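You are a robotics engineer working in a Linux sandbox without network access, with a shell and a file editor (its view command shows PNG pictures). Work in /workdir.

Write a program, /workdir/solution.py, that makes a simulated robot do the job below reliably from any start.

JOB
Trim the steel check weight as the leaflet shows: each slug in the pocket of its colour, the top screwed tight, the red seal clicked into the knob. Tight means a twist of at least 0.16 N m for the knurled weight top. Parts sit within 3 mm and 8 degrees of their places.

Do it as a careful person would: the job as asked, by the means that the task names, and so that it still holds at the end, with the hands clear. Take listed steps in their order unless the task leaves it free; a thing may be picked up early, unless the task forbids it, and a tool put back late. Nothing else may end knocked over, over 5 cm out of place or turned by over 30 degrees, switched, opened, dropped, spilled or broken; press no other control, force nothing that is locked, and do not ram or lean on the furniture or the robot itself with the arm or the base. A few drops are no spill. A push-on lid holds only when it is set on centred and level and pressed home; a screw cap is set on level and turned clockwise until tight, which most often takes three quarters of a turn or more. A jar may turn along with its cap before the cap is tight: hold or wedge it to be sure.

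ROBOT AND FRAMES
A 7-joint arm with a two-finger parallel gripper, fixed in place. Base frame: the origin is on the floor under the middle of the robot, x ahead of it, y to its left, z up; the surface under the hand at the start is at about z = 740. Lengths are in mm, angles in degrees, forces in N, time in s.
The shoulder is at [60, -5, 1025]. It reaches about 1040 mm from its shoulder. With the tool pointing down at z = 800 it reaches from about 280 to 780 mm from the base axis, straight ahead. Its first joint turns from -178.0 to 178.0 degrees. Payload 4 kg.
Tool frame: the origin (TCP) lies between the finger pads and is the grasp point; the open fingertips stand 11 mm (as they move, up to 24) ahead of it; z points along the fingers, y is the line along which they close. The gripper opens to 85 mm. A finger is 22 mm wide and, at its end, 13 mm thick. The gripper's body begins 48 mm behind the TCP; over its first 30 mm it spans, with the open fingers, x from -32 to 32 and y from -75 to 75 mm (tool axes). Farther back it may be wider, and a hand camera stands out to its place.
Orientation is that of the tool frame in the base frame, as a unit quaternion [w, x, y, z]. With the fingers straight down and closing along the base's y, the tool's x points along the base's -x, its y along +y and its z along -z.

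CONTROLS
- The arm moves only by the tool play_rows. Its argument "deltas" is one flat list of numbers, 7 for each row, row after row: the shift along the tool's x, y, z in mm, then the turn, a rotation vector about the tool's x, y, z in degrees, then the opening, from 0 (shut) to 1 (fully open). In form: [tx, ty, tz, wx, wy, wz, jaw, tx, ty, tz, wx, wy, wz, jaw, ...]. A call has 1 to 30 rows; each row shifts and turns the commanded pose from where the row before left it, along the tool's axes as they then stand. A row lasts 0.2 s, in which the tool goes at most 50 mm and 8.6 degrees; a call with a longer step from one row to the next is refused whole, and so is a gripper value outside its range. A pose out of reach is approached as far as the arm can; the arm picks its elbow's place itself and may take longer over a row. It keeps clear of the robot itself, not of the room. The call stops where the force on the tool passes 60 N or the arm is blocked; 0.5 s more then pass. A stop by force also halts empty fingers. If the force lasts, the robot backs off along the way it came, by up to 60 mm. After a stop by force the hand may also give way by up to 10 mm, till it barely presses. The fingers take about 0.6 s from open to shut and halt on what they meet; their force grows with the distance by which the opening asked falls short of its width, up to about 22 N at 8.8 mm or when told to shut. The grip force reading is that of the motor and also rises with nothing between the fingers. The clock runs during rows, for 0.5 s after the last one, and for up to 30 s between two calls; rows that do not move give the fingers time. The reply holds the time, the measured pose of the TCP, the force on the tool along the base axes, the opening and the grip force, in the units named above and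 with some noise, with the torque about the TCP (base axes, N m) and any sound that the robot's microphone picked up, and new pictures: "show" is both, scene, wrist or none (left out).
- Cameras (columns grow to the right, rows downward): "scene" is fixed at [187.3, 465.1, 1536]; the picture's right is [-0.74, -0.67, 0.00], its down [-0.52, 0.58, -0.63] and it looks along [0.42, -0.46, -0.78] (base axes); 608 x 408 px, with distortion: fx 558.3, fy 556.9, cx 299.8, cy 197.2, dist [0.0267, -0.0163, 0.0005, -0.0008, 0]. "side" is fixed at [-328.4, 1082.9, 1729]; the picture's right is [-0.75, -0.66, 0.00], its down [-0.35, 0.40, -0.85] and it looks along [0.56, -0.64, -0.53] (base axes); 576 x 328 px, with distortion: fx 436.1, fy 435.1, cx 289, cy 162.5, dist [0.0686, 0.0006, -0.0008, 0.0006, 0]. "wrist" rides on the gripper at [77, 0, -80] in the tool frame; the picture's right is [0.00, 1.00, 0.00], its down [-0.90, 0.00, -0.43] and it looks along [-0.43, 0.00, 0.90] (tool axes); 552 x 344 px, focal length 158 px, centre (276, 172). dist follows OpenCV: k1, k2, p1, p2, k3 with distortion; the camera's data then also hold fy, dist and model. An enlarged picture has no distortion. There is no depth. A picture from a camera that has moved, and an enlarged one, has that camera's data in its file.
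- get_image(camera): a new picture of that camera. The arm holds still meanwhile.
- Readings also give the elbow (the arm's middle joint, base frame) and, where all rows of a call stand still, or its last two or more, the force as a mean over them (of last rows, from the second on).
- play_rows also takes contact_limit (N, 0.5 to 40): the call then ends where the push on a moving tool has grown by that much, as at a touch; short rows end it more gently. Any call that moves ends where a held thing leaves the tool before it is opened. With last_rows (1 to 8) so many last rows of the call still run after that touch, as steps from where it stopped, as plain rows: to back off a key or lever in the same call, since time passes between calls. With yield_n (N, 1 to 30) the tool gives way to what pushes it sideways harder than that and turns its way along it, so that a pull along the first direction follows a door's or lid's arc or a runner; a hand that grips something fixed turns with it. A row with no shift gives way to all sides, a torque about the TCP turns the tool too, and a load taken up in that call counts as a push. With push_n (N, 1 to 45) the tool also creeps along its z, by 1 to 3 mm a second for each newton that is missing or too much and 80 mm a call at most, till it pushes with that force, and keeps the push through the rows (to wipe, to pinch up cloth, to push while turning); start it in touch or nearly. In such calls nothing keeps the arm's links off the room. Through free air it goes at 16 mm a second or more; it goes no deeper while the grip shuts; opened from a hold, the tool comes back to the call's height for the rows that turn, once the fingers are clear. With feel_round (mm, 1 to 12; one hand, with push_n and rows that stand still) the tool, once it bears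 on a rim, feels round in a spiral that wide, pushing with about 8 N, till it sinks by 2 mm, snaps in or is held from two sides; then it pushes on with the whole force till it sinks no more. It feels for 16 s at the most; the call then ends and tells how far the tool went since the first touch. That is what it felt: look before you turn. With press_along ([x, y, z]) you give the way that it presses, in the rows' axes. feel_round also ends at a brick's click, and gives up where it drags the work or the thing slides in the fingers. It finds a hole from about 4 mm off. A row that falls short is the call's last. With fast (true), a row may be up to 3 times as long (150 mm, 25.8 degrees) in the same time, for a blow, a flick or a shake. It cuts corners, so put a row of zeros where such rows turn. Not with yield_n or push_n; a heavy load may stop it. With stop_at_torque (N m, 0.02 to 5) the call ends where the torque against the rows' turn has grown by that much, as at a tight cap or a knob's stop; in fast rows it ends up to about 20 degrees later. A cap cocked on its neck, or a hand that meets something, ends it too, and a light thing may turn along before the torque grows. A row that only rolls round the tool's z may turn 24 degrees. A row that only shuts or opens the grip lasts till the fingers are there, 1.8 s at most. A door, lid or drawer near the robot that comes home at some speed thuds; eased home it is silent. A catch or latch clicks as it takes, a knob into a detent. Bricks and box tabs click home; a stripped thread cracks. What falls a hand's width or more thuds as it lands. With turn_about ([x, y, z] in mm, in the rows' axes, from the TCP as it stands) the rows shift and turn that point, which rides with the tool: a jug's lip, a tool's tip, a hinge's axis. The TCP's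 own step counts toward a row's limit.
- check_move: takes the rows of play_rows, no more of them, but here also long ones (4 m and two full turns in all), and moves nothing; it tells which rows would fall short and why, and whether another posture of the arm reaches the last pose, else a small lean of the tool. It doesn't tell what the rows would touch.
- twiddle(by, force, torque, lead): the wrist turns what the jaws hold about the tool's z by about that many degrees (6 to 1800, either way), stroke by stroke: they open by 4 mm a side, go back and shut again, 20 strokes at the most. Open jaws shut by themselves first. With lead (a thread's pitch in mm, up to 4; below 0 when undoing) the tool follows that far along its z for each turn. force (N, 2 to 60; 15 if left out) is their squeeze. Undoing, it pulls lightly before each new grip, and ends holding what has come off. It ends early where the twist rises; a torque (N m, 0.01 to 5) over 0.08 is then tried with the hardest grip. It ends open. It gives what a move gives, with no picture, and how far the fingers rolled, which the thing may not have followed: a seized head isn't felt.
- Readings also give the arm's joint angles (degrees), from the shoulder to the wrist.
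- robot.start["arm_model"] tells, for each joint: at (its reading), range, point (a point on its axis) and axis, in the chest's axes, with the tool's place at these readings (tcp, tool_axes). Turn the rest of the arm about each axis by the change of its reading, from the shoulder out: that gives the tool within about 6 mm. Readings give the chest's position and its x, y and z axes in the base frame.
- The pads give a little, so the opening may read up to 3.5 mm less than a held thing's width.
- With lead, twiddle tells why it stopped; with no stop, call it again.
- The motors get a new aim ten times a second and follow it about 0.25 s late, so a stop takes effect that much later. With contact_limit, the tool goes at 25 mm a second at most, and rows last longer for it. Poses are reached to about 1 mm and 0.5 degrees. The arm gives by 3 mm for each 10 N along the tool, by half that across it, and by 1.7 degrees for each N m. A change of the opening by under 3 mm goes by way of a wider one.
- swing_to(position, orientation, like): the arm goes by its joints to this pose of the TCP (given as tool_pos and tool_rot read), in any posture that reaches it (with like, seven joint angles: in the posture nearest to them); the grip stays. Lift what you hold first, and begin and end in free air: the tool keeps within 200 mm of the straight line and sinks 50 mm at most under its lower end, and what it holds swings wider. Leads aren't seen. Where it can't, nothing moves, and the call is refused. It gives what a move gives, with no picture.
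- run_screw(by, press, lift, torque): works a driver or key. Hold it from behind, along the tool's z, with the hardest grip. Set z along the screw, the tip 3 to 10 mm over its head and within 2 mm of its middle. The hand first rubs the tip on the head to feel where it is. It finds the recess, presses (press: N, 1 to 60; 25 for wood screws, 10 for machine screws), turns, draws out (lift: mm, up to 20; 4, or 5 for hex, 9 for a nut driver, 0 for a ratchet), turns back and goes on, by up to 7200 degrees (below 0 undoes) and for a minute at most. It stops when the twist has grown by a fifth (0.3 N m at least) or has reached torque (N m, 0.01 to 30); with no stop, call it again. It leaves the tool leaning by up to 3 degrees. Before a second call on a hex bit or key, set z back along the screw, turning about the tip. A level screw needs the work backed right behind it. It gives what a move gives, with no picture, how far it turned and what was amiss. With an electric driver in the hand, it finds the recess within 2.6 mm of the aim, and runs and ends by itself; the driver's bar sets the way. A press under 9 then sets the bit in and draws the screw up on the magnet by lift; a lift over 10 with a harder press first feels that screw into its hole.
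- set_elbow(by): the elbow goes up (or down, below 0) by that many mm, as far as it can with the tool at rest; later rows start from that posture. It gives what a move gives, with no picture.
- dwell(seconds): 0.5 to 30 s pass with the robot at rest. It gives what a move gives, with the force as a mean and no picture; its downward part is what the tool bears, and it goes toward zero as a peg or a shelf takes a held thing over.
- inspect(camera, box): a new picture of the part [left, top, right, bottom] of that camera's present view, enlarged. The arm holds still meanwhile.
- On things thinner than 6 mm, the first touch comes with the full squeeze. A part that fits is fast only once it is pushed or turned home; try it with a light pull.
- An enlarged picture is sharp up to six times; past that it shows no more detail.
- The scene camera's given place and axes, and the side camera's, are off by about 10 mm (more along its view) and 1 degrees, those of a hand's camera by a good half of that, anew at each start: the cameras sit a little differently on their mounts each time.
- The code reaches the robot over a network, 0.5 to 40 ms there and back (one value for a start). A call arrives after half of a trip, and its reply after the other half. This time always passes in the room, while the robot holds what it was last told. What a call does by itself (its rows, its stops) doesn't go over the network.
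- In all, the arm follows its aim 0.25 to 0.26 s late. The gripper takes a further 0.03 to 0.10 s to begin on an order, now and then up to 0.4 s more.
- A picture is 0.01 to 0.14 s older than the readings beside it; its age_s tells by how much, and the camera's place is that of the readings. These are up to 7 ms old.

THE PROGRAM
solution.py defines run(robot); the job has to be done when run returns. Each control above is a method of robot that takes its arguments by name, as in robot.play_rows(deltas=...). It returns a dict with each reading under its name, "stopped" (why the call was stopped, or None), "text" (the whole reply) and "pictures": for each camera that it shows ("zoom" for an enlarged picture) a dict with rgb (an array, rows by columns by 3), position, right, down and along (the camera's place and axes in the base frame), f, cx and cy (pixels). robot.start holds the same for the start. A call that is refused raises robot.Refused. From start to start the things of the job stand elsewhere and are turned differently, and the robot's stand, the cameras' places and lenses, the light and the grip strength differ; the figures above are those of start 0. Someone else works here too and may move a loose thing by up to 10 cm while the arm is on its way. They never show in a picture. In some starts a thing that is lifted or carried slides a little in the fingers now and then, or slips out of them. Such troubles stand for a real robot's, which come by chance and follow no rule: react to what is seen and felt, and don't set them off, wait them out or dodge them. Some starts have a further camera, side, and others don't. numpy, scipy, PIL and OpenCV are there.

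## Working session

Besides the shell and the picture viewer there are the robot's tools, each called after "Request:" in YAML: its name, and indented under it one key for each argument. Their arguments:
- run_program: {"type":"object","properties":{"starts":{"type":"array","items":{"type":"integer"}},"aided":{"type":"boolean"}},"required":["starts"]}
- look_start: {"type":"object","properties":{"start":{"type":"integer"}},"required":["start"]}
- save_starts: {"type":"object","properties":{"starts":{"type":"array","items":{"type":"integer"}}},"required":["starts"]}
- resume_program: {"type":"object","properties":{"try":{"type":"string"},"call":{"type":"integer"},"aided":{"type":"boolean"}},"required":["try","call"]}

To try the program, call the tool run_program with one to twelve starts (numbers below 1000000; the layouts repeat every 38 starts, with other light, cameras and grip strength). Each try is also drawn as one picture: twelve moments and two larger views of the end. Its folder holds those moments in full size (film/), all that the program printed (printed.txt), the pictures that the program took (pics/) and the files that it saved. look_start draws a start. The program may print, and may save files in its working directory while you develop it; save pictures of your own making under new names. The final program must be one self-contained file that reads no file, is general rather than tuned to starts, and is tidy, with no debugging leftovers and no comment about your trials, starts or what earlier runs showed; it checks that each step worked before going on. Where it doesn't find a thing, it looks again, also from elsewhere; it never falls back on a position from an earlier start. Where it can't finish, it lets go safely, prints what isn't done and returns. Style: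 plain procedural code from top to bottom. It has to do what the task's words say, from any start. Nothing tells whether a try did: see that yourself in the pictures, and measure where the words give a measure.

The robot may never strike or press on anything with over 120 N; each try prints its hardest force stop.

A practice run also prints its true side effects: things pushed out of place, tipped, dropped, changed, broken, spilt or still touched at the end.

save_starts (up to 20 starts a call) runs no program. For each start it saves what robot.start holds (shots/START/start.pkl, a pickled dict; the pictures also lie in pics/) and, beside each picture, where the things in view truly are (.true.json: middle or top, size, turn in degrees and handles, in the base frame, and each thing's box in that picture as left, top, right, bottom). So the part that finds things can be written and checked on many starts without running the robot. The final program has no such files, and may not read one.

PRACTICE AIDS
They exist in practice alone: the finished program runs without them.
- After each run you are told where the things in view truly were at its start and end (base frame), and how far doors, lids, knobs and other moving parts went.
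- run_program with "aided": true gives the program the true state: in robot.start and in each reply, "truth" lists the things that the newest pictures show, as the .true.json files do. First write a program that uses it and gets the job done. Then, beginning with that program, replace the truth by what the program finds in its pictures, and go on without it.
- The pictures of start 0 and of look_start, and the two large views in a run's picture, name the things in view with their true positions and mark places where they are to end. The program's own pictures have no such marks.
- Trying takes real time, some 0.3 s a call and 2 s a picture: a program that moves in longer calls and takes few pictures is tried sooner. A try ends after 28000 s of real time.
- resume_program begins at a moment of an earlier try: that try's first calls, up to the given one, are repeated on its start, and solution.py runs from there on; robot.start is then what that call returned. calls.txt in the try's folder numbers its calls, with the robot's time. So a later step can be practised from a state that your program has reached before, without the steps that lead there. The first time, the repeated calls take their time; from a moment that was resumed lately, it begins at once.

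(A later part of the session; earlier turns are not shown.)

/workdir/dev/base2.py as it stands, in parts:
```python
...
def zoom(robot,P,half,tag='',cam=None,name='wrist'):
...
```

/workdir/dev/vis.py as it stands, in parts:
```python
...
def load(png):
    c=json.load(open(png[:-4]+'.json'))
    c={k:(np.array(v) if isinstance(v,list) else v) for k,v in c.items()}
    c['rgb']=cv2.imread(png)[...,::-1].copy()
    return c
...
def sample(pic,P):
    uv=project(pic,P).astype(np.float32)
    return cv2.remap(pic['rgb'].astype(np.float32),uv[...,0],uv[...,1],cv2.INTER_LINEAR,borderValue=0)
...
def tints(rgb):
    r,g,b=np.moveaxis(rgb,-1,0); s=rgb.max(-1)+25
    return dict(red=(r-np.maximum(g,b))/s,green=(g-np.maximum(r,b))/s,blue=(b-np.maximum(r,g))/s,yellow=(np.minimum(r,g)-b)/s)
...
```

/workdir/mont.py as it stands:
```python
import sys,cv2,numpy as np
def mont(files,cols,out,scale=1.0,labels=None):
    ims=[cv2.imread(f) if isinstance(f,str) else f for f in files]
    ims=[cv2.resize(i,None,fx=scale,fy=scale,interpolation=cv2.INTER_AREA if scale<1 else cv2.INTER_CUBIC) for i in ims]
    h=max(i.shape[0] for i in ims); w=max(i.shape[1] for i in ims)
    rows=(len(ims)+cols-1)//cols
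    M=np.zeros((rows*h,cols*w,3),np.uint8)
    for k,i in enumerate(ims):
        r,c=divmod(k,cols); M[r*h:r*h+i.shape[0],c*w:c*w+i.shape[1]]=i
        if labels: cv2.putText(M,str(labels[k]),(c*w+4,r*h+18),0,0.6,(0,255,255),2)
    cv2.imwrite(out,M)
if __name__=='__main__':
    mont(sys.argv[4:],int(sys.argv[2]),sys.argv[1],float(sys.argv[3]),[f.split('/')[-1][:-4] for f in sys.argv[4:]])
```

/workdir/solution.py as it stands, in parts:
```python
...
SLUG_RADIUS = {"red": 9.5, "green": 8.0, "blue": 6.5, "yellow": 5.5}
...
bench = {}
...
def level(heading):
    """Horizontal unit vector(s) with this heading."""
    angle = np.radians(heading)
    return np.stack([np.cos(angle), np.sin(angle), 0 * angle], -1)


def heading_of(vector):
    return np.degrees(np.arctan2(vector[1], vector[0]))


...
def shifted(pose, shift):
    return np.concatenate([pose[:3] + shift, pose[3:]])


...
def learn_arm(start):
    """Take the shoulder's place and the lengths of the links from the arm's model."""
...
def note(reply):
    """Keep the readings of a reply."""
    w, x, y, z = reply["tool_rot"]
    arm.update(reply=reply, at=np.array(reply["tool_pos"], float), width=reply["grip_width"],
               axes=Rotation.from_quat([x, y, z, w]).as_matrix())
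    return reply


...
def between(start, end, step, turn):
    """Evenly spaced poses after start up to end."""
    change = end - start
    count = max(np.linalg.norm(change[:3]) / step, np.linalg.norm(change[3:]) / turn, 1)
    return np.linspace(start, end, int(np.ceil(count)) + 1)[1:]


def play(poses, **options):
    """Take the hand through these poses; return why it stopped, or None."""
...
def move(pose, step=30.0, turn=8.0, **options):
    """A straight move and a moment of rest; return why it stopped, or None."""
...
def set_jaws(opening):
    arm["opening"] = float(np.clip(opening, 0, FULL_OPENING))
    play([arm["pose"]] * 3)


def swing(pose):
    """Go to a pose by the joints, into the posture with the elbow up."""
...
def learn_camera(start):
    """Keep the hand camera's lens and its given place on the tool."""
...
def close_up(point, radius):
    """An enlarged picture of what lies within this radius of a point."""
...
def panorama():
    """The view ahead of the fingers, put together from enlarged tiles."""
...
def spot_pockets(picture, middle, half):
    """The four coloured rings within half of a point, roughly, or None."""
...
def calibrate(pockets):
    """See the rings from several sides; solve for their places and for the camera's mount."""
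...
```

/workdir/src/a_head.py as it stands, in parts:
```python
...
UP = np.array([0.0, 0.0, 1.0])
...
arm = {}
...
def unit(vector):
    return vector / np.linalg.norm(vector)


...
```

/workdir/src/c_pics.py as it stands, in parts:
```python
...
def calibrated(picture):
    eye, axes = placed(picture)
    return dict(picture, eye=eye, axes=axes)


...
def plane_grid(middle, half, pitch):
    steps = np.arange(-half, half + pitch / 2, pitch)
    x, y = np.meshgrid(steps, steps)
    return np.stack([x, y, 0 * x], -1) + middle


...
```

```bash
cd /workdir; cat > t.py <<'E'
import pickle,glob,time
exec(''.join(open(f).read() for f in sorted(glob.glob('src/[a-d]_*.py'))))
import sys; sys.path.insert(0,'dev')
from vis import load
from mont import mont
np.set_printoptions(suppress=True,linewidth=200,precision=2)
ims=[]
for n in (6,25,30,32,46,62):
    o=pickle.load(open(f'runs/010_start{n}/log.pkl','rb'))
    arm['mount']=o['mount']; c=o['bench']['centre']
    fs=sorted(glob.glob(f'runs/010_start{n}/pics/*zoom.png'))[6:12]
    st=[]
    for f in fs:
        p=calibrated(load(f)); v=sample(p,p['rgb'],plane_grid(c,3,1)).reshape(-1,3); v=np.median(v,0); st.append(v/v.mean())
    p=calibrated(o['pans'][1]); v=p['rgb'].reshape(-1,3).astype(float); m=v.min(1); w=np.median(v[m>np.percentile(m,97)],0)
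    s=np.median(st,0)
    print(n,'steel',s,np.std(st,0),'white',w/w.mean())
    rgb=p['rgb']/s; t=tints(rgb)
    out=''
    for name,pic in o['close']:
        pic=calibrated(pic); T=o['truth'][name]; P=np.array([*T['centre'][:2],T['foot_top_z'][1]])
        tt=tints(pic['rgb']/s)
        at=lambda Q:np.array([np.median(sample(pic,tt[k],plane_grid(Q,1.5,.5))) for k in tt])
        d=unit((pic['eye']-P)*[1,1,0])
        if n in(6,25,62): print('   ',name[:9],'top',at(P),'side',at(P+d*T['size'][0]/2-UP*10),'tab',at(P-d*(T['size'][0]/2+8)))
    a=np.clip(t['green']*800+60,0,255); b=np.clip(t['yellow']*300+60,0,255)
    if n in(6,25,62): ims+=[np.clip(rgb,0,255).astype(np.uint8)[:700,250:1400,::-1].copy()]+[cv2.cvtColor(x[:700,250:1400].astype(np.uint8),cv2.COLOR_GRAY2BGR) for x in (a,b)]
mont(ims,3,'v/a.png',0.5)
E
python3 t.py | grep -v DBG
```

```text
6 steel [1.06 1.02 0.92] [0.01 0.01 0.01] white [1.07 1.02 0.91]
    red tippe top [ 0.57 -0.57 -0.6   0.03] side [-0.05  0.05 -0.32  0.26] tab [-0.1   0.08 -0.08 -0.01]
    blue tipp top [-0.55 -0.4   0.4  -0.55] side [-0.04  0.04 -0.34  0.3 ] tab [-0.1  0.1 -0.1 -0. ]
    green tip top [-0.39  0.31 -0.31 -0.08] side [-0.04  0.04 -0.31  0.28] tab [-0.1   0.09 -0.09 -0.01]
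    yellow ti top [ 0.15 -0.15 -0.69  0.54] side [-0.04  0.04 -0.32  0.27] tab [-0.1  0.1 -0.1 -0. ]
    knurled w top [ 0.03 -0.03 -0.09  0.06] side [ 0.01 -0.01 -0.08  0.06] tab [-0.11  0.1  -0.1  -0.01]
    red seal top [ 0.59 -0.59 -0.63  0.04] side [ 0.51 -0.51 -0.57  0.07] tab [-0.09  0.09 -0.11  0.02]
25 steel [0.98 1.   1.01] [0.01 0.   0.01] white [1. 1. 1.]
    red tippe top [ 0.59 -0.59 -0.62  0.03] side [-0.08  0.08 -0.25  0.16] tab [-0.11  0.09 -0.09 -0.02]
    blue tipp top [ 0.04 -0.04 -0.37  0.33] side [ 0.2  -0.2  -0.62  0.42] tab [-0.08  0.07 -0.07 -0.01]
    green tip top [-0.39  0.3  -0.3  -0.09] side [-0.07  0.07 -0.25  0.17] tab [-0.1   0.08 -0.08 -0.02]
    yellow ti top [ 0.14 -0.14 -0.69  0.55] side [-0.06  0.06 -0.28  0.22] tab [-0.11  0.09 -0.09 -0.02]
    knurled w top [ 0.   -0.03 -0.01 -0.02] side [ 0.01 -0.01 -0.09  0.06] tab [-0.07  0.06 -0.07 -0.  ]
    red seal top [ 0.5  -0.5  -0.52  0.01] side [ 0.4  -0.4  -0.45  0.04] tab [-0.08  0.08 -0.08 -0.01]
30 steel [1.05 1.02 0.93] [0.02 0.01 0.03] white [1.04 1.02 0.94]
32 steel [0.99 1.02 1.  ] [0.01 0.01 0.  ] white [1.   1.01 0.98]
46 steel [1.01 1.01 0.98] [0.01 0.   0.01] white [1.02 1.02 0.96]
62 steel [1.05 1.11 0.83] [0.01 0.01 0.01] white [1.06 1.11 0.83]
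    red tippe top [ 0.56 -0.56 -0.6   0.04] side [-0.08  0.08 -0.33  0.24] tab [-0.1   0.09 -0.09 -0.  ]
    blue tipp top [-0.56 -0.4   0.4  -0.56] side [-0.05  0.05 -0.34  0.28] tab [-0.12  0.11 -0.11 -0.  ]
    green tip top [-0.39  0.32 -0.32 -0.08] side [-0.08  0.08 -0.34  0.25] tab [-0.1   0.09 -0.09 -0.01]
    yellow ti top [ 0.15 -0.15 -0.68  0.53] side [-0.06  0.06 -0.34  0.28] tab [-0.08  0.08 -0.09  0.02]
    knurled w top [ 0.01 -0.01 -0.11  0.1 ] side [ 0.   -0.01 -0.1   0.08] tab [-0.11  0.11 -0.11 -0.01]
    red seal top [ 0.47 -0.47 -0.5   0.03] side [ 0.31 -0.31 -0.45  0.08] tab [-0.09  0.09 -0.1   0.  ]
```

View /workdir/v/a.png

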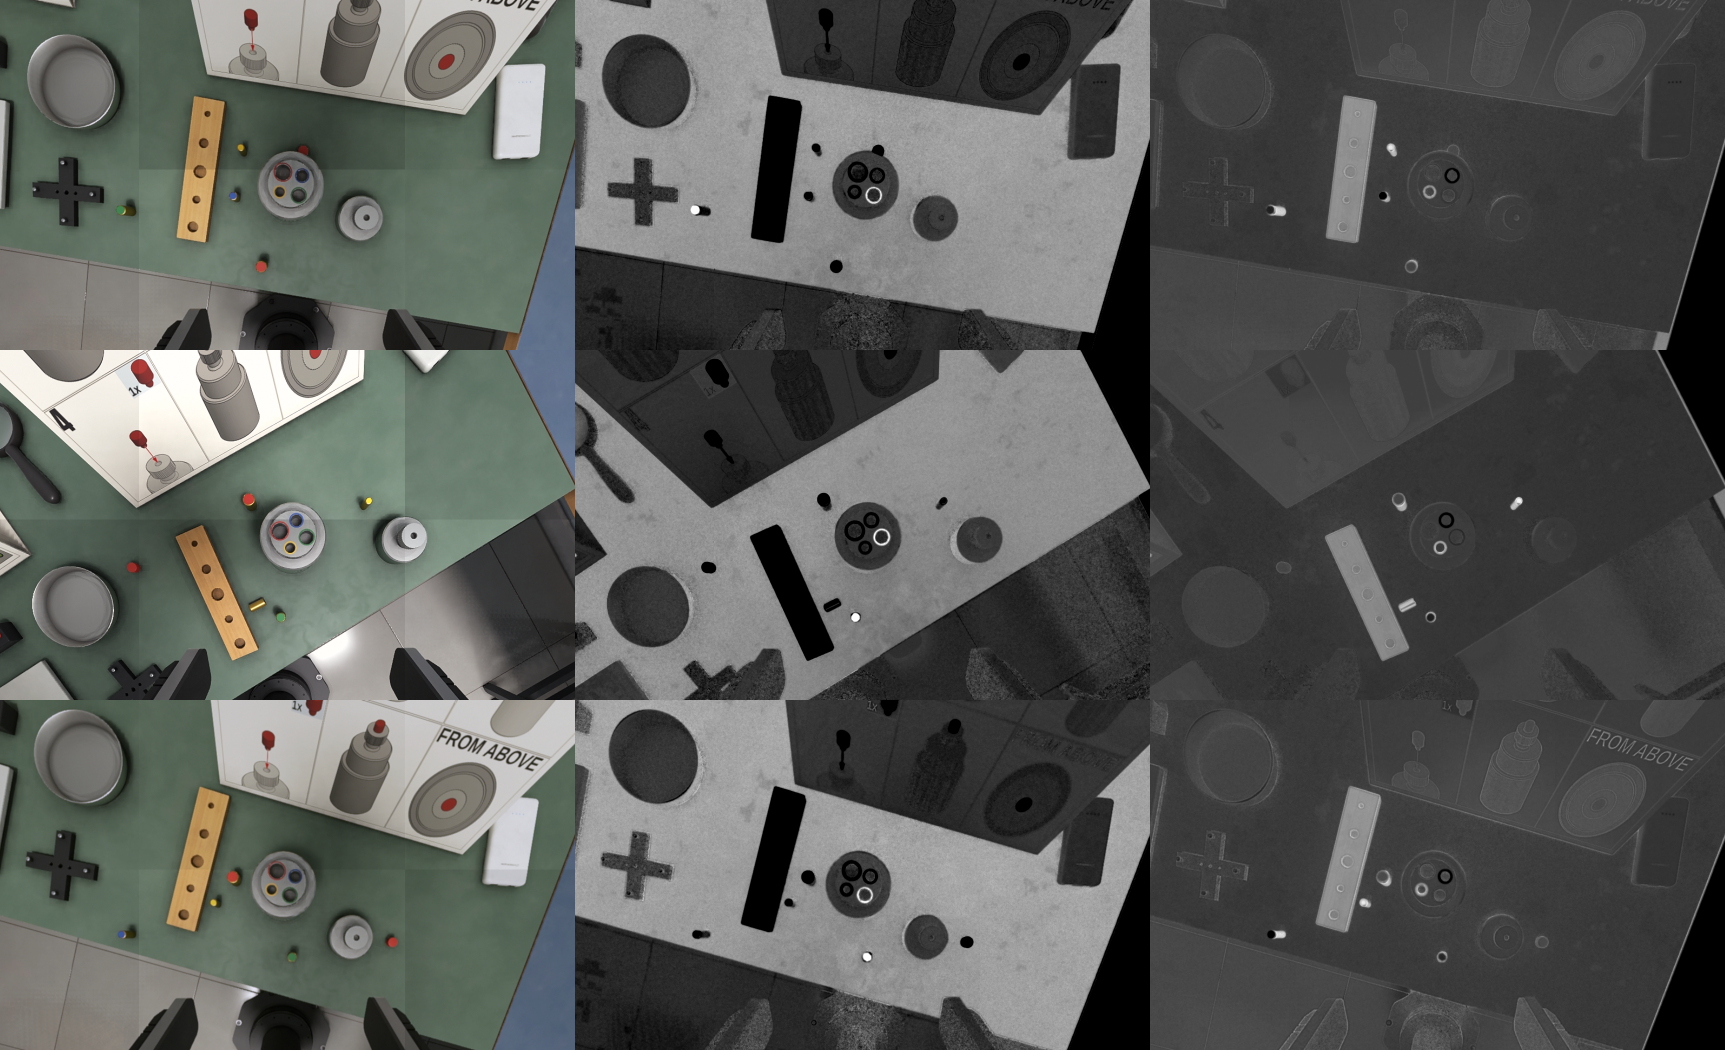

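```bash
cd /workdir; ls; cat src/a_head.py src/b_arm.py
```

```text
dev
mont.py
pics
runs
shots
solution.py
src
start0
summ.py
t.py
v
"""Trim the steel check weight: slugs into their pockets, top screwed tight, seal clicked in.

Lengths are in mm, angles in degrees. A hand pose is [x, y, z, heading, lean]: the heading is
that of the camera's side of the hand, and a positive lean tips the fingers towards it.
A part is a dict with its name, the middle of its foot and its axis from foot to head.
"""
import cv2
import numpy as np
from scipy.optimize import least_squares, minimize
from scipy.spatial.transform import Rotation

UP = np.array([0.0, 0.0, 1.0])
TABLE_GUESS = 740.0
FULL_OPENING = 85.0

# Every part is a stack of cylinders along its axis: (from, to, radius).
SLUG_RADIUS = {"red": 9.5, "green": 8.0, "blue": 6.5, "yellow": 5.5}
SHAPES = {name: [(0, 28, radius)] for name, radius in SLUG_RADIUS.items()}
SHAPES["seal"] = [(0, 7, 4), (7, 17, 8)]
SHAPES["top"] = [(0, 30, 36), (30, 42, 11), (42, 56, 18)]
SHAPES["body"] = [(0, 82, 45), (82, 96, 30)]
BODY_HEIGHT = 96.0
POCKET_CIRCLE = 17.0
RING_OFFSET = 1.75

arm = {}
bench = {}


class Trouble(Exception):
    """A step did not work out; the message says what was seen or felt."""


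def unit(vector):
    return vector / np.linalg.norm(vector)


def level(heading):
    """Horizontal unit vector(s) with this heading."""
    angle = np.radians(heading)
    return np.stack([np.cos(angle), np.sin(angle), 0 * angle], -1)


def heading_of(vector):
    return np.degrees(np.arctan2(vector[1], vector[0]))


def wrap(angle):
    return (angle + 180.0) % 360.0 - 180.0


def turned(rotation_vector):
    return Rotation.from_rotvec(rotation_vector, degrees=True).as_matrix()


# ---------------------------------------------------------------- moving the arm

def frame(pose):
    """The tool's axes, as columns, at a hand pose."""
    ahead = level(pose[3])
    lean = np.radians(pose[4])
    x = ahead * np.cos(lean) + UP * np.sin(lean)
    z = ahead * np.sin(lean) - UP * np.cos(lean)
    return np.column_stack([x, [ahead[1], -ahead[0], 0.0], z])


def shifted(pose, shift):
    return np.concatenate([pose[:3] + shift, pose[3:]])


def tip_reach(opening):
    """How far the fingertips stand ahead of the TCP at this opening."""
    return np.interp(opening, [0, 20, 35, 50, 65, 85], [24.0, 24.0, 23.0, 21.0, 18.0, 11.0])


def learn_arm(start):
    """Take the shoulder's place and the lengths of the links from the arm's model."""
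    model = start["arm_model"]
    points = np.array(model["point"])
    arm["shoulder"] = np.array(start["chest position"]) + [points[0][0], points[0][1], points[1][2]]
    ends = [points[1], points[3], points[5], np.array(model["tcp"])]
    arm["links"] = np.linalg.norm(np.diff(ends, axis=0), axis=1)


def joints_for(pose):
    """Joint angles with the elbow up, or None where the pose is not within easy reach."""
    upper, fore, hand = arm["links"]
    axes = frame(pose)
    reach = pose[:3] - hand * axes[:, 2] - arm["shoulder"]
    span = np.linalg.norm(reach)
    if not 300 < span < upper + fore - 4 or np.hypot(*reach[:2]) < 200:
        return None
    bearing = heading_of(reach)
    elbow = np.arccos((span ** 2 - upper ** 2 - fore ** 2) / (2 * upper * fore))
    shoulder = np.arccos(reach[2] / span) - np.arctan2(fore * np.sin(elbow), upper + fore * np.cos(elbow))
    forearm = level(bearing) * np.sin(shoulder + elbow) + UP * np.cos(shoulder + elbow)
    side = level(bearing + 90)
    hinge = np.cross(forearm, axes[:, 2])
    bend = np.degrees(np.arccos(forearm @ axes[:, 2]))
    twist = -np.degrees(np.arctan2(np.cross(side, hinge) @ forearm, side @ hinge))
    roll = np.degrees(np.arctan2(np.cross(hinge, axes[:, 1]) @ axes[:, 2], -hinge @ axes[:, 1]))
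    if not 15 < bend < 112 or abs(twist) > 100 or abs(roll) > 160 or abs(bearing) > 168:
        return None
    return [bearing, np.degrees(shoulder), 0.0, np.degrees(elbow), twist, bend, roll]


def note(reply):
    """Keep the readings of a reply."""
    w, x, y, z = reply["tool_rot"]
    arm.update(reply=reply, at=np.array(reply["tool_pos"], float), width=reply["grip_width"],
               axes=Rotation.from_quat([x, y, z, w]).as_matrix())
    return reply


def take_stock():
    """After a stop, go on from where the tool really is."""
    x, y, z = arm["axes"].T
    heading = arm["pose"][3] + wrap(heading_of(y) + 90 - arm["pose"][3])
    lean = np.degrees(np.arctan2(x[2], -z[2]))
    arm.update(pose=np.array([*arm["at"], heading, lean]), aim=arm["axes"], doubt=2.0)


def between(start, end, step, turn):
    """Evenly spaced poses after start up to end."""
    change = end - start
    count = max(np.linalg.norm(change[:3]) / step, np.linalg.norm(change[3:]) / turn, 1)
    return np.linspace(start, end, int(np.ceil(count)) + 1)[1:]


def play(poses, **options):
    """Take the hand through these poses; return why it stopped, or None."""
    for first in range(0, len(poses), 30):
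        deltas = []
        for pose in poses[first:first + 30]:
            axes = frame(pose)
            deltas += [*arm["aim"].T @ (pose[:3] - arm["pose"][:3]),
                       *Rotation.from_matrix(arm["aim"].T @ axes).as_rotvec(degrees=True),
                       arm["opening"] / FULL_OPENING]
            arm.update(pose=np.array(pose, float), aim=axes)
        reply = note(arm["robot"].play_rows(deltas=[float(value) for value in deltas], **options))
        if reply["stopped"] or "push_n" in options or np.linalg.norm(arm["at"] - arm["pose"][:3]) > 9:
            take_stock()
            return reply["stopped"] or ("pushed" if "push_n" in options else "fell short")
    return None


def move(pose, step=30.0, turn=8.0, **options):
    """A straight move and a moment of rest; return why it stopped, or None."""
    length = np.linalg.norm(pose[:3] - arm["pose"][:3])
    stopped = play([*between(arm["pose"], pose, step, turn), pose], **options)
    if not stopped and length > 0.1:
        # The readings scatter about the commanded place, so they correct the belief in it.
        scatter = (0.45 + 0.03 * length) ** 2
        gain = arm["doubt"] / (arm["doubt"] + scatter)
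        arm["pose"][:3] += gain * (arm["at"] - arm["pose"][:3])
        arm["doubt"] = (1 - gain) * arm["doubt"] + 0.002
    return stopped


def set_jaws(opening):
    arm["opening"] = float(np.clip(opening, 0, FULL_OPENING))
    play([arm["pose"]] * 3)


def swing(pose):
    """Go to a pose by the joints, into the posture with the elbow up."""
    x, y, z, w = Rotation.from_matrix(frame(pose)).as_quat()
    reply = note(arm["robot"].swing_to(position=[float(value) for value in pose[:3]],
                                       orientation=[float(value) for value in (w, x, y, z)],
                                       like=[float(value) for value in joints_for(pose)]))
    arm.update(pose=np.array(pose, float), aim=frame(pose), doubt=0.02)
    if reply["stopped"]:
        take_stock()
        raise Trouble("the arm was stopped on its way: " + reply["stopped"])
    note(arm["robot"].dwell(seconds=0.5))
```

```bash
cd /workdir; cat src/c_pics.py src/d_body.py dev/p1.py; cat mont.py dev/vis.py
```

```text
# ---------------------------------------------------------------- pictures

def placed(picture, mount=None):
    """Where the hand camera really stood for a picture, and its axes as columns."""
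    mount = arm["mount"] if mount is None else mount
    given = np.column_stack([picture["right"], picture["down"], picture["along"]])
    return picture["position"] + given @ mount[:3], given @ turned(mount[3:])


def calibrated(picture):
    eye, axes = placed(picture)
    return dict(picture, eye=eye, axes=axes)


def project(picture, points):
    local = (np.asarray(points, float) - picture["eye"]) @ picture["axes"]
    return local[..., :2] / np.maximum(local[..., 2:], 1e-3) * picture["f"] + [picture["cx"], picture["cy"]]


def on_plane(picture, pixel, height):
    """The point at this height that shows at a pixel."""
    ray = picture["axes"] @ [pixel[0] - picture["cx"], pixel[1] - picture["cy"], picture["f"]]
    return picture["eye"] + ray * (height - picture["eye"][2]) / ray[2]


def sample(picture, layer, points):
    """The values of a layer of the picture where a 2-D array of points shows; 0 outside it."""
    pixels = np.clip(project(picture, points), -9999, 9999).astype(np.float32)
    return cv2.remap(layer.astype(np.float32), pixels[..., 0], pixels[..., 1], cv2.INTER_LINEAR)


def plane_grid(middle, half, pitch):
    steps = np.arange(-half, half + pitch / 2, pitch)
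    x, y = np.meshgrid(steps, steps)
    return np.stack([x, y, 0 * x], -1) + middle


def learn_camera(start):
    """Keep the hand camera's lens and its given place on the tool."""
    picture = start["pictures"]["wrist"]
    given = np.column_stack([picture["right"], picture["down"], picture["along"]])
    arm["lens"] = {key: picture[key] for key in ("f", "cx", "cy")}
    arm["size"] = np.array(picture["rgb"].shape[1::-1])
    arm["camera"] = arm["axes"].T @ (picture["position"] - arm["at"]), arm["axes"].T @ given
    arm["mount"] = np.zeros(6)


def camera_at(position, axes):
    """The hand camera's view, without a picture, with the tool at this place."""
    offset, given = arm["camera"]
    right, down, along = (axes @ given).T
    return calibrated(dict(arm["lens"], position=position + axes @ offset, right=right, down=down, along=along))


def enlarge(box):
    return calibrated(arm["robot"].inspect(camera="wrist", box=[int(edge) for edge in box])["pictures"]["zoom"])


def close_up(point, radius):
    """An enlarged picture of what lies within this radius of a point."""
    view = camera_at(arm["at"], arm["axes"])
    depth = max((point - view["eye"]) @ view["axes"][:, 2], 40.0)
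    half = np.minimum(max(radius * view["f"] / depth, 22) * arm["size"] / arm["size"][1], arm["size"] / 2)
    middle = np.clip(project(view, point), half, arm["size"] - half)
    return enlarge([*(middle - half), *(middle + half)])


def panorama():
    """The view ahead of the fingers, put together from enlarged tiles."""
    zoom = 3
    width, height = arm["size"]
    rgb = np.zeros((int(0.7 * zoom * height), zoom * width, 3), np.uint8)
    lens = {key: zoom * value for key, value in arm["lens"].items()}
    for top in (0.0, 0.33 * height):
        for left in (0.0, 0.32 * width, 0.64 * width):
            tile = enlarge([left, top, left + 0.36 * width, top + 0.36 * height])
            scale = lens["f"] / tile["f"]
            warp = np.array([[scale, 0, lens["cx"] - scale * tile["cx"]], [0, scale, lens["cy"] - scale * tile["cy"]]])
            cv2.warpAffine(tile["rgb"], warp, rgb.shape[1::-1], dst=rgb, borderMode=cv2.BORDER_TRANSPARENT)
    return dict(tile, rgb=rgb, **lens)


def tints(rgb):
    """How strongly each pixel shows each of the four colours, whatever its brightness."""
    red, green, blue = np.moveaxis(rgb.astype(np.float32), -1, 0)
    scale = np.maximum(np.maximum(red, green), blue) + 15
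    return {"red": (red - np.maximum(green, blue)) / scale, "green": (green - np.maximum(red, blue)) / scale,
            "blue": (blue - np.maximum(red, green)) / scale, "yellow": (np.minimum(red, green) - blue) / scale}


# ---------------------------------------------------------------- the body and the camera's mount

def spot_pockets(picture, middle, half):
    """The four coloured rings within half of a point, roughly, or None."""
    grid = plane_grid(middle, half, 1.0)
    colours = tints(sample(picture, picture["rgb"], grid))
    steps = np.arange(-20, 21)
    circle = (abs(np.hypot(*np.meshgrid(steps, steps)) - POCKET_CIRCLE) < 1.5).astype(np.uint8)
    ringness, pattern = {}, 1.0
    for name, radius in SLUG_RADIUS.items():
        contrasts = []
        for way in level(np.arange(12) * 30.0):
            on, outside, inside = (cv2.warpAffine(colours[name], np.column_stack([np.eye(2), -way[:2] * (radius + out)]),
                                                  grid.shape[:2]) for out in (RING_OFFSET, 4.7, -1.8))
            contrasts.append(on - np.maximum(outside, inside))
        ringness[name] = np.sort(contrasts, axis=0)[2:8].mean(0)
        pattern = pattern * np.maximum(cv2.dilate(ringness[name], circle), 1e-4)
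    best = np.unravel_index(pattern.argmax(), pattern.shape)
    print("DBG pattern", pattern[best] ** 0.25, np.where(np.linalg.norm(grid - grid[best], axis=-1) > 45, pattern, 0).max() ** 0.25)
    if pattern[best] ** 0.25 < 0.025:
        return None
    near = abs(np.linalg.norm(grid - grid[best], axis=-1) - POCKET_CIRCLE) < 2.5
    pockets = {name: grid[near][ringness[name][near].argmax()] for name in SLUG_RADIUS}
    centre = np.mean(list(pockets.values()), axis=0)
    if any(abs(np.linalg.norm(pocket - centre) - POCKET_CIRCLE) > 3 for pocket in pockets.values()):
        return None
    return pockets


def fit_ring(picture, name, middle):
    """The exact middle of a pocket's coloured ring near a point, or None."""
    colour = tints(picture["rgb"])[name]
    ways = level(np.arange(72) * 5.0)
    for span in (3.0, 1.5):
        radii = SLUG_RADIUS[name] + RING_OFFSET + np.arange(-span, span + 0.01, 0.05)
        profiles = sample(picture, colour, middle + ways[:, None] * radii[:, None])
        peak = profiles.max(1)
        floor = np.maximum(profiles[:, 0], profiles[:, -1])
        seen = peak - floor > 0.1
        if seen.sum() < 36:
            return None
        weight = np.maximum(profiles - (peak + floor)[:, None] / 2, 0)[seen]
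        found = middle + ways[seen] * ((weight * radii).sum(1) / weight.sum(1))[:, None]
        fit = least_squares(lambda c: np.hypot(*(found[:, :2] - c[:2]).T) - c[2], [*middle[:2], radii.mean()],
                            loss="cauchy", f_scale=0.1)
        middle = np.array([*fit.x[:2], middle[2]])
    arm["dbg_ring"] = fit.x[2] - SLUG_RADIUS[name], np.median(abs(fit.fun)), seen.sum()
    return middle if abs(fit.x[2] - radii.mean()) < 0.8 and np.median(abs(fit.fun)) < 0.15 else None


def measure_pockets(pockets):
    """Look closely at the body; return the picture and the rings that it shows well."""
    centre = np.mean(list(pockets.values()), axis=0)
    picture = close_up(centre, 48)
    rough = spot_pockets(picture, centre, 50) or pockets
    rings = {name: fit_ring(picture, name, rough[name]) for name in pockets}
    return picture, {name: ring for name, ring in rings.items() if ring is not None}


def calibrate(pockets):
    """See the rings from several sides; solve for their places and for the camera's mount."""
    centre = np.mean(list(pockets.values()), axis=0)
    outward = heading_of(centre - arm["shoulder"])
    sightings = []
    for turn, lean, distance in ((0, 15, 190), (0, 35, 65), (55, 25, 80), (110, 0, 65), (-110, 0, 65), (-55, 25, 80), (0, 0, 60)):
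        pose = np.array([*centre - 20 * level(outward), outward + turn, lean])
        pose[:3] -= distance * frame(pose)[:, 2]
        if joints_for(pose) is None:
            continue
        travel(pose)
        picture, rings = measure_pockets(pockets)
        print("DBG ring", len(rings), arm["dbg_ring"])
        sightings += [(picture, list(pockets).index(name), project(picture, ring)) for name, ring in rings.items()]
    if len(sightings) < 14:
        raise Trouble("the pockets could not be seen from enough sides")

    def misses(unknown):
        result = []
        for picture, index, pixel in sightings:
            eye, axes = placed(picture, unknown[:6])
            seen = on_plane(dict(picture, eye=eye, axes=axes), pixel, unknown[6])
            result += list(seen[:2] - unknown[7 + 2 * index:9 + 2 * index])
        return np.concatenate([result, 0.01 * unknown[:3], 0.1 * unknown[3:6]])

    guess = np.concatenate([arm["mount"], centre[2:], *[pocket[:2] for pocket in pockets.values()]])
    fit = least_squares(misses, guess, loss="soft_l1", f_scale=0.3)
    print("DBG calib", fit.x.round(2), np.std(fit.fun[:-6]), abs(fit.fun).max())
    if np.median(abs(fit.fun)) > 0.4:
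        raise Trouble("the views of the pockets do not agree")
    arm["mount"] = fit.x[:6]
    return {name: np.array([*fit.x[7 + 2 * index:9 + 2 * index], fit.x[6]]) for index, name in enumerate(pockets)}


import pickle
def travel(pose):
    s=move(pose)
    if s: print('STOP',s)
def begin(robot):
    arm.update(robot=robot,opening=85.0)
    note(robot.start); learn_arm(robot.start); learn_camera(robot.start)
    c=robot.start['pictures']['scene']
    aim=c['position']+c['along']*(760-c['position'][2])/c['along'][2]
    b=heading_of(aim)
    swing(np.array([*(520*level(b))[:2],1080,b,15]))
    pan=panorama()
    pockets=spot_pockets(pan,np.array([*pan['eye'][:2],836]),400)
    pockets=calibrate(pockets)
    c=np.mean(list(pockets.values()),axis=0)
    print('centre',c.round(2),[np.linalg.norm(p-c).round(2) for p in pockets.values()])
    bench.update(pockets=pockets,centre=c,table=c[2]-96)
    return pan
def run(robot):
    pan=begin(robot); c=bench['centre']
    out=dict(pans=[pan],close=[],bench=dict(bench),mount=arm['mount'])
    b=heading_of(c-arm['shoulder'])
    travel(np.array([*(c-110*level(b))[:2],1050,b,20]))
    out['pans'].append(panorama())
    T={t['name']:t for t in robot.get_image(camera='wrist')['truth']}
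    out['truth']=T
    for k,(n,t) in enumerate(T.items()):
        if not('tipped' in n or 'seal' in n or 'weight top' in n): continue
        P=np.array(t['centre'])
        if np.linalg.norm(P[:2])>800: continue
        b=heading_of(P-arm['shoulder'])
        pose=np.array([*P,b+[-50,50,0][k%3],10]); pose[:3]-=frame(pose)[:,2]*(115 if 'top' in n else 105)
        if joints_for(pose) is None: continue
        travel(np.array([*arm['pose'][:2],920,*arm['pose'][3:]])); travel(np.array([*pose[:2],920,*pose[3:]])); travel(pose)
        out['close'].append((n,close_up(P,60 if 'top' in n else 32)))
    travel(np.array([*arm['pose'][:2],950,*arm['pose'][3:]]))
    pickle.dump(out,open('log.pkl','wb'))
    print('.'*3000)
import sys,cv2,numpy as np
def mont(files,cols,out,scale=1.0,labels=None):
    ims=[cv2.imread(f) if isinstance(f,str) else f for f in files]
    ims=[cv2.resize(i,None,fx=scale,fy=scale,interpolation=cv2.INTER_AREA if scale<1 else cv2.INTER_CUBIC) for i in ims]
    h=max(i.shape[0] for i in ims); w=max(i.shape[1] for i in ims)
    rows=(len(ims)+cols-1)//cols
    M=np.zeros((rows*h,cols*w,3),np.uint8)
    for k,i in enumerate(ims):
        r,c=divmod(k,cols); M[r*h:r*h+i.shape[0],c*w:c*w+i.shape[1]]=i
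        if labels: cv2.putText(M,str(labels[k]),(c*w+4,r*h+18),0,0.6,(0,255,255),2)
    cv2.imwrite(out,M)
if __name__=='__main__':
    mont(sys.argv[4:],int(sys.argv[2]),sys.argv[1],float(sys.argv[3]),[f.split('/')[-1][:-4] for f in sys.argv[4:]])
import numpy as np, cv2, json, pickle, glob
def load(png):
    c=json.load(open(png[:-4]+'.json'))
    c={k:(np.array(v) if isinstance(v,list) else v) for k,v in c.items()}
    c['rgb']=cv2.imread(png)[...,::-1].copy()
    return c
def project(cam,P):
    d=np.asarray(P,float)-cam['position']
    z=np.maximum(d@cam['along'],1e-3)
    x,y=d@cam['right']/z,d@cam['down']/z
    if cam.get('dist') is not None:
        k1,k2,p1,p2,k3=cam['dist']; r2=np.minimum(x*x+y*y,2)
        g=1+r2*(k1+r2*(k2+r2*k3))
        x,y=x*g+2*p1*x*y+p2*(r2+2*x*x),y*g+p1*(r2+2*y*y)+2*p2*x*y
    return np.stack([cam['cx']+cam['f']*x,cam['cy']+cam.get('fy',cam['f'])*y],-1)
def sample(pic,P):
    uv=project(pic,P).astype(np.float32)
    return cv2.remap(pic['rgb'].astype(np.float32),uv[...,0],uv[...,1],cv2.INTER_LINEAR,borderValue=0)
def grid(c,half,res):
    a=np.arange(-half,half+res/2,res)
    X,Y=np.meshgrid(a,-a)
    return np.stack([X+c[0],Y+c[1],X*0+c[2]],-1)
def tints(rgb):
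    r,g,b=np.moveaxis(rgb,-1,0); s=rgb.max(-1)+25
    return dict(red=(r-np.maximum(g,b))/s,green=(g-np.maximum(r,b))/s,blue=(b-np.maximum(r,g))/s,yellow=(np.minimum(r,g)-b)/s)
def bgr(a): return np.clip(a,0,255).astype(np.uint8)[...,::-1].copy()
def stitch(tiles,zoom=3):
    t=tiles[0]; W,H=552*zoom,344*zoom
    big={k:t[k] for k in ('position','right','down','along')}
    big.update(f=157.7*zoom,cx=276.*zoom,cy=172.*zoom,rgb=np.zeros((H,W,3),np.uint8))
    for t in tiles:
        s=big['f']/t['f']
        M=np.array([[s,0,big['cx']-s*t['cx']],[0,s,big['cy']-s*t['cy']]])
        cv2.warpAffine(t['rgb'],M,(W,H),dst=big['rgb'],flags=cv2.INTER_LINEAR,borderMode=cv2.BORDER_TRANSPARENT)
    return big
```

View /workdir/start0/pics/000_scene.png

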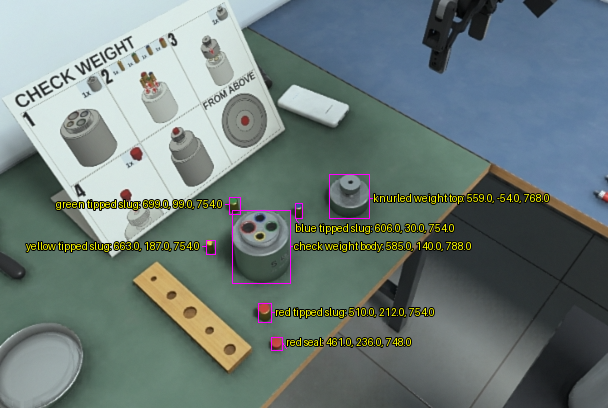

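```bash
cd /workdir; ls runs runs/010_start6 runs/010_start6/pics; ls v; cat shots/0/pics/*scene*.true.json | head -c 5000; ls shots/0 shots/0/pics
```

```text
runs:
003_start0
004_start0
005_start0
006_start13
006_start25
006_start29
006_start3
006_start32
006_start36
006_start6
006_start9
007_start3
008_start8
009_start8
010_start25
010_start30
010_start32
010_start46
010_start6
010_start62

runs/010_start6:
calls.txt
film
film.png
log.pkl
pics
printed.txt
solution.py

runs/010_start6/pics:
000_scene.json
000_scene.png
000_side.json
000_side.png
000_wrist.json
000_wrist.png
004_zoom.json
004_zoom.png
005_zoom.json
005_zoom.png
006_zoom.json
006_zoom.png
007_zoom.json
007_zoom.png
008_zoom.json
008_zoom.png
009_zoom.json
009_zoom.png
012_zoom.json
012_zoom.png
014_zoom.json
014_zoom.png
016_zoom.json
016_zoom.png
019_zoom.json
019_zoom.png
021_zoom.json
021_zoom.png
024_zoom.json
024_zoom.png
026_zoom.json
026_zoom.png
027_zoom.json
027_zoom.png
028_zoom.json
028_zoom.png
029_zoom.json
029_zoom.png
030_zoom.json
030_zoom.png
031_zoom.json
031_zoom.png
032_wrist.json
032_wrist.png
037_zoom.json
037_zoom.png
042_zoom.json
042_zoom.png
047_zoom.json
047_zoom.png
052_zoom.json
052_zoom.png
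057_zoom.json
057_zoom.png
061_zoom.json
061_zoom.png
a.png
sc0.png
sc1.png
sc2.png
{"time_s": 0.0, "things": [{"name": "red tipped slug", "centre": [510.0, 212.0, 754.0], "size": [19.0, 19.0, 28.0], "yaw": 158.0, "tilt": 0, "foot_top_z": [740.0, 768.0], "box": [258, 303, 271, 322]}, {"name": "blue tipped slug", "centre": [606.0, 30.0, 754.0], "size": [13.0, 13.0, 28.0], "yaw": 55.0, "tilt": 0, "foot_top_z": [740.0, 768.0], "box": [295, 203, 302, 218]}, {"name": "green tipped slug", "centre": [699.0, 99.0, 754.0], "size": [16.0, 16.0, 28.0], "yaw": -95.0, "tilt": 0, "foot_top_z": [740.0, 768.0], "box": [229, 197, 240, 214]}, {"name": "yellow tipped slug", "centre": [663.0, 187.0, 754.0], "size": [11.0, 11.0, 28.0], "yaw": 7.0, "tilt": 0, "foot_top_z": [740.0, 768.0], "box": [206, 240, 215, 254]}, {"name": "knurled weight top", "centre": [559.0, -54.0, 768.0], "size": [72.0, 72.0, 56.0], "yaw": -49.0, "tilt": 0, "foot_top_z": [740.0, 796.0], "box": [329, 174, 369, 218]}, {"name": "red seal", "centre": [461.0, 236.0, 748.0], "size": [16.0, 16.0, 17.0], "yaw": 119.0, "tilt": 0, "foot_top_z": [740.0, 757.0], "box": [271, 337, 282, 350]}, {"name": "check weight body", "centre": [585.0, 140.0, 788.0], "size": [90.0, 90.0, 96.0], "yaw": -90.0, "tilt": 0, "foot_top_z": [740.0, 836.0], "box": [232, 210, 290, 283]}]}shots/0:
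pics
start.pkl

shots/0/pics:
000_scene.json
000_scene.png
000_scene.true.json
000_side.json
000_side.png
000_side.true.json
000_wrist.json
000_wrist.png
000_wrist.true.json
```

```bash
cd /workdir; cat > dev/common.py <<'EOF'

import pickle, sys, builtins
_log=open('log.txt','w')
def print(*a,**k):
    builtins.print(*a,**k,file=_log); _log.flush()
np.set_printoptions(precision=2,suppress=True,linewidth=200)
def truth():
    return {t['name']:t for t in arm['robot'].get_image(camera='scene')['truth']}
def show(tag):
    r=arm['reply']
    print(tag,'t',r['clock'],'at',arm['at'],'F',r['wrist_force'],'M',r['moment'],'w',r['grip_width'],'gf',r['grip_force'],'stop',r['stopped'],{k:v for k,v in r.items() if k not in('clock','tool_pos','tool_rot','wrist_force','moment','grip_width','grip_force','joint angles','elbow','chest position','chest axes','stopped','text','pictures','truth')})
EOF
cat > dev/m1.py <<'EOF'
def travel(pose):
    s=move(pose)
    if s: print('STOP',s)
def hop(pose,z=900):
    play([*between(arm['pose'],np.array([*arm['pose'][:2],z,*arm['pose'][3:]]),30,8),
          *between(np.array([*arm['pose'][:2],z,*arm['pose'][3:]]),np.array([*pose[:2],z,*pose[3:]]),30,8)])
    move(pose)
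def begin(robot):
    arm.update(robot=robot,opening=85.0)
    note(robot.start); learn_arm(robot.start); learn_camera(robot.start)
    c=robot.start['pictures']['scene']
    aim=c['position']+c['along']*(760-c['position'][2])/c['along'][2]
    b=heading_of(aim)
    swing(np.array([*(520*level(b))[:2],1080,b,15]))
    pan=panorama()
    pockets=spot_pockets(pan,np.array([*pan['eye'][:2],836]),400)
    pockets=calibrate(pockets)
    c=np.mean(list(pockets.values()),axis=0)
    print('centre',c.round(2),[np.linalg.norm(p-c).round(2) for p in pockets.values()])
    bench.update(pockets=pockets,centre=c,table=c[2]-96)
    return pan
def run(robot):
    begin(robot); c=bench['centre']
    T=truth()
    for n in ('red','green','blue','yellow'):
        P=np.array(T[n+' tipped slug']['centre'])
        h=heading_of(P)
        tz=768-9+24
        arm['opening']=2*SLUG_RADIUS[n]+16
        hop(np.array([*P[:2],tz+25,h,0]),920)
        close_up(P,40)
        move(np.array([*P[:2],tz,h,0])); move(np.array([*P[:2],tz,h,0]))
        show('pre '+n)
        set_jaws(0); show('shut')
        off=P-arm['at']
        close_up(P,30)
        move(shifted(arm['pose'],[0,0,30])); show('lift')
        close_up(P+[0,0,30],30)
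        k=bench['pockets'][n]
        hov=np.array([*k[:2],836+3+43,h,0])
        hop(shifted(hov,[0,0,15]),920); move(hov); show('hover')
        close_up(k,42)
        print(truth()[n+' tipped slug'],k)
        s=move(shifted(hov,[0,0,-3-16 if n=='red' else -3-9]),step=2,contact_limit=5); show('down'); print(arm['reply']['text'])
        close_up(k,42)
        print(truth()[n+' tipped slug'])
        set_jaws(2*SLUG_RADIUS[n]+8); show('open')
        move(shifted(arm['pose'],[0,0,40]))
        close_up(k,42)
        print(truth()[n+' tipped slug'])
    pickle.dump((arm['mount'],bench),open('log.pkl','wb'))
EOF
cat src/[a-d]_*.py dev/common.py dev/m1.py > solution.py
```

```text
(no output)
```

Request:
run_program:
  starts: [0]
  aided: true

```text
start 0: the program ran to its end; ended at 93 s after 105 calls; force stops 0; side effects: none; picture: runs/011_start0/film.png
truly, at the start (base frame, mm): red tipped slug middle [510.0, 212.0, 754.0], turned 158.0 degrees; blue tipped slug middle [606.0, 30.0, 754.0], turned 55.0 degrees; green tipped slug middle [699.0, 99.0, 754.0], turned -95.0 degrees; yellow tipped slug middle [663.0, 187.0, 754.0], turned 7.0 degrees; knurled weight top middle [559.0, -54.0, 768.0], turned -49.0 degrees; red seal middle [461.0, 236.0, 748.0], turned 119.0 degrees; check weight body middle [585.0, 140.0, 788.0], turned -90.0 degrees
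truly, at the end (base frame, mm): red tipped slug middle [597.0, 153.0, 834.0], turned 156.0 degrees; blue tipped slug middle [598.0, 127.0, 834.0], turned 54.0 degrees; green tipped slug middle [684.0, 2.0, 754.0], turned -96.0 degrees; yellow tipped slug middle [573.0, 153.0, 834.0], turned 8.0 degrees; knurled weight top middle [559.0, -54.0, 768.0], turned -49.0 degrees; red seal middle [461.0, 236.0, 748.0], turned 119.0 degrees; check weight body middle [585.0, 140.0, 788.0], turned -90.0 degrees; slug holder middle [595.0, 290.0, 747.0], turned -90.0 degrees; check weight leaflet middle [870.0, 97.0, 873.0], turned -91.0 degrees; pan carrier middle [525.0, 505.0, 748.0], turned -85.0 degrees; round pan middle [690.0, 495.0, 753.0], turned 0.0 degrees; power bank middle [775.0, -200.0, 748.0], turned -78.0 degrees
```

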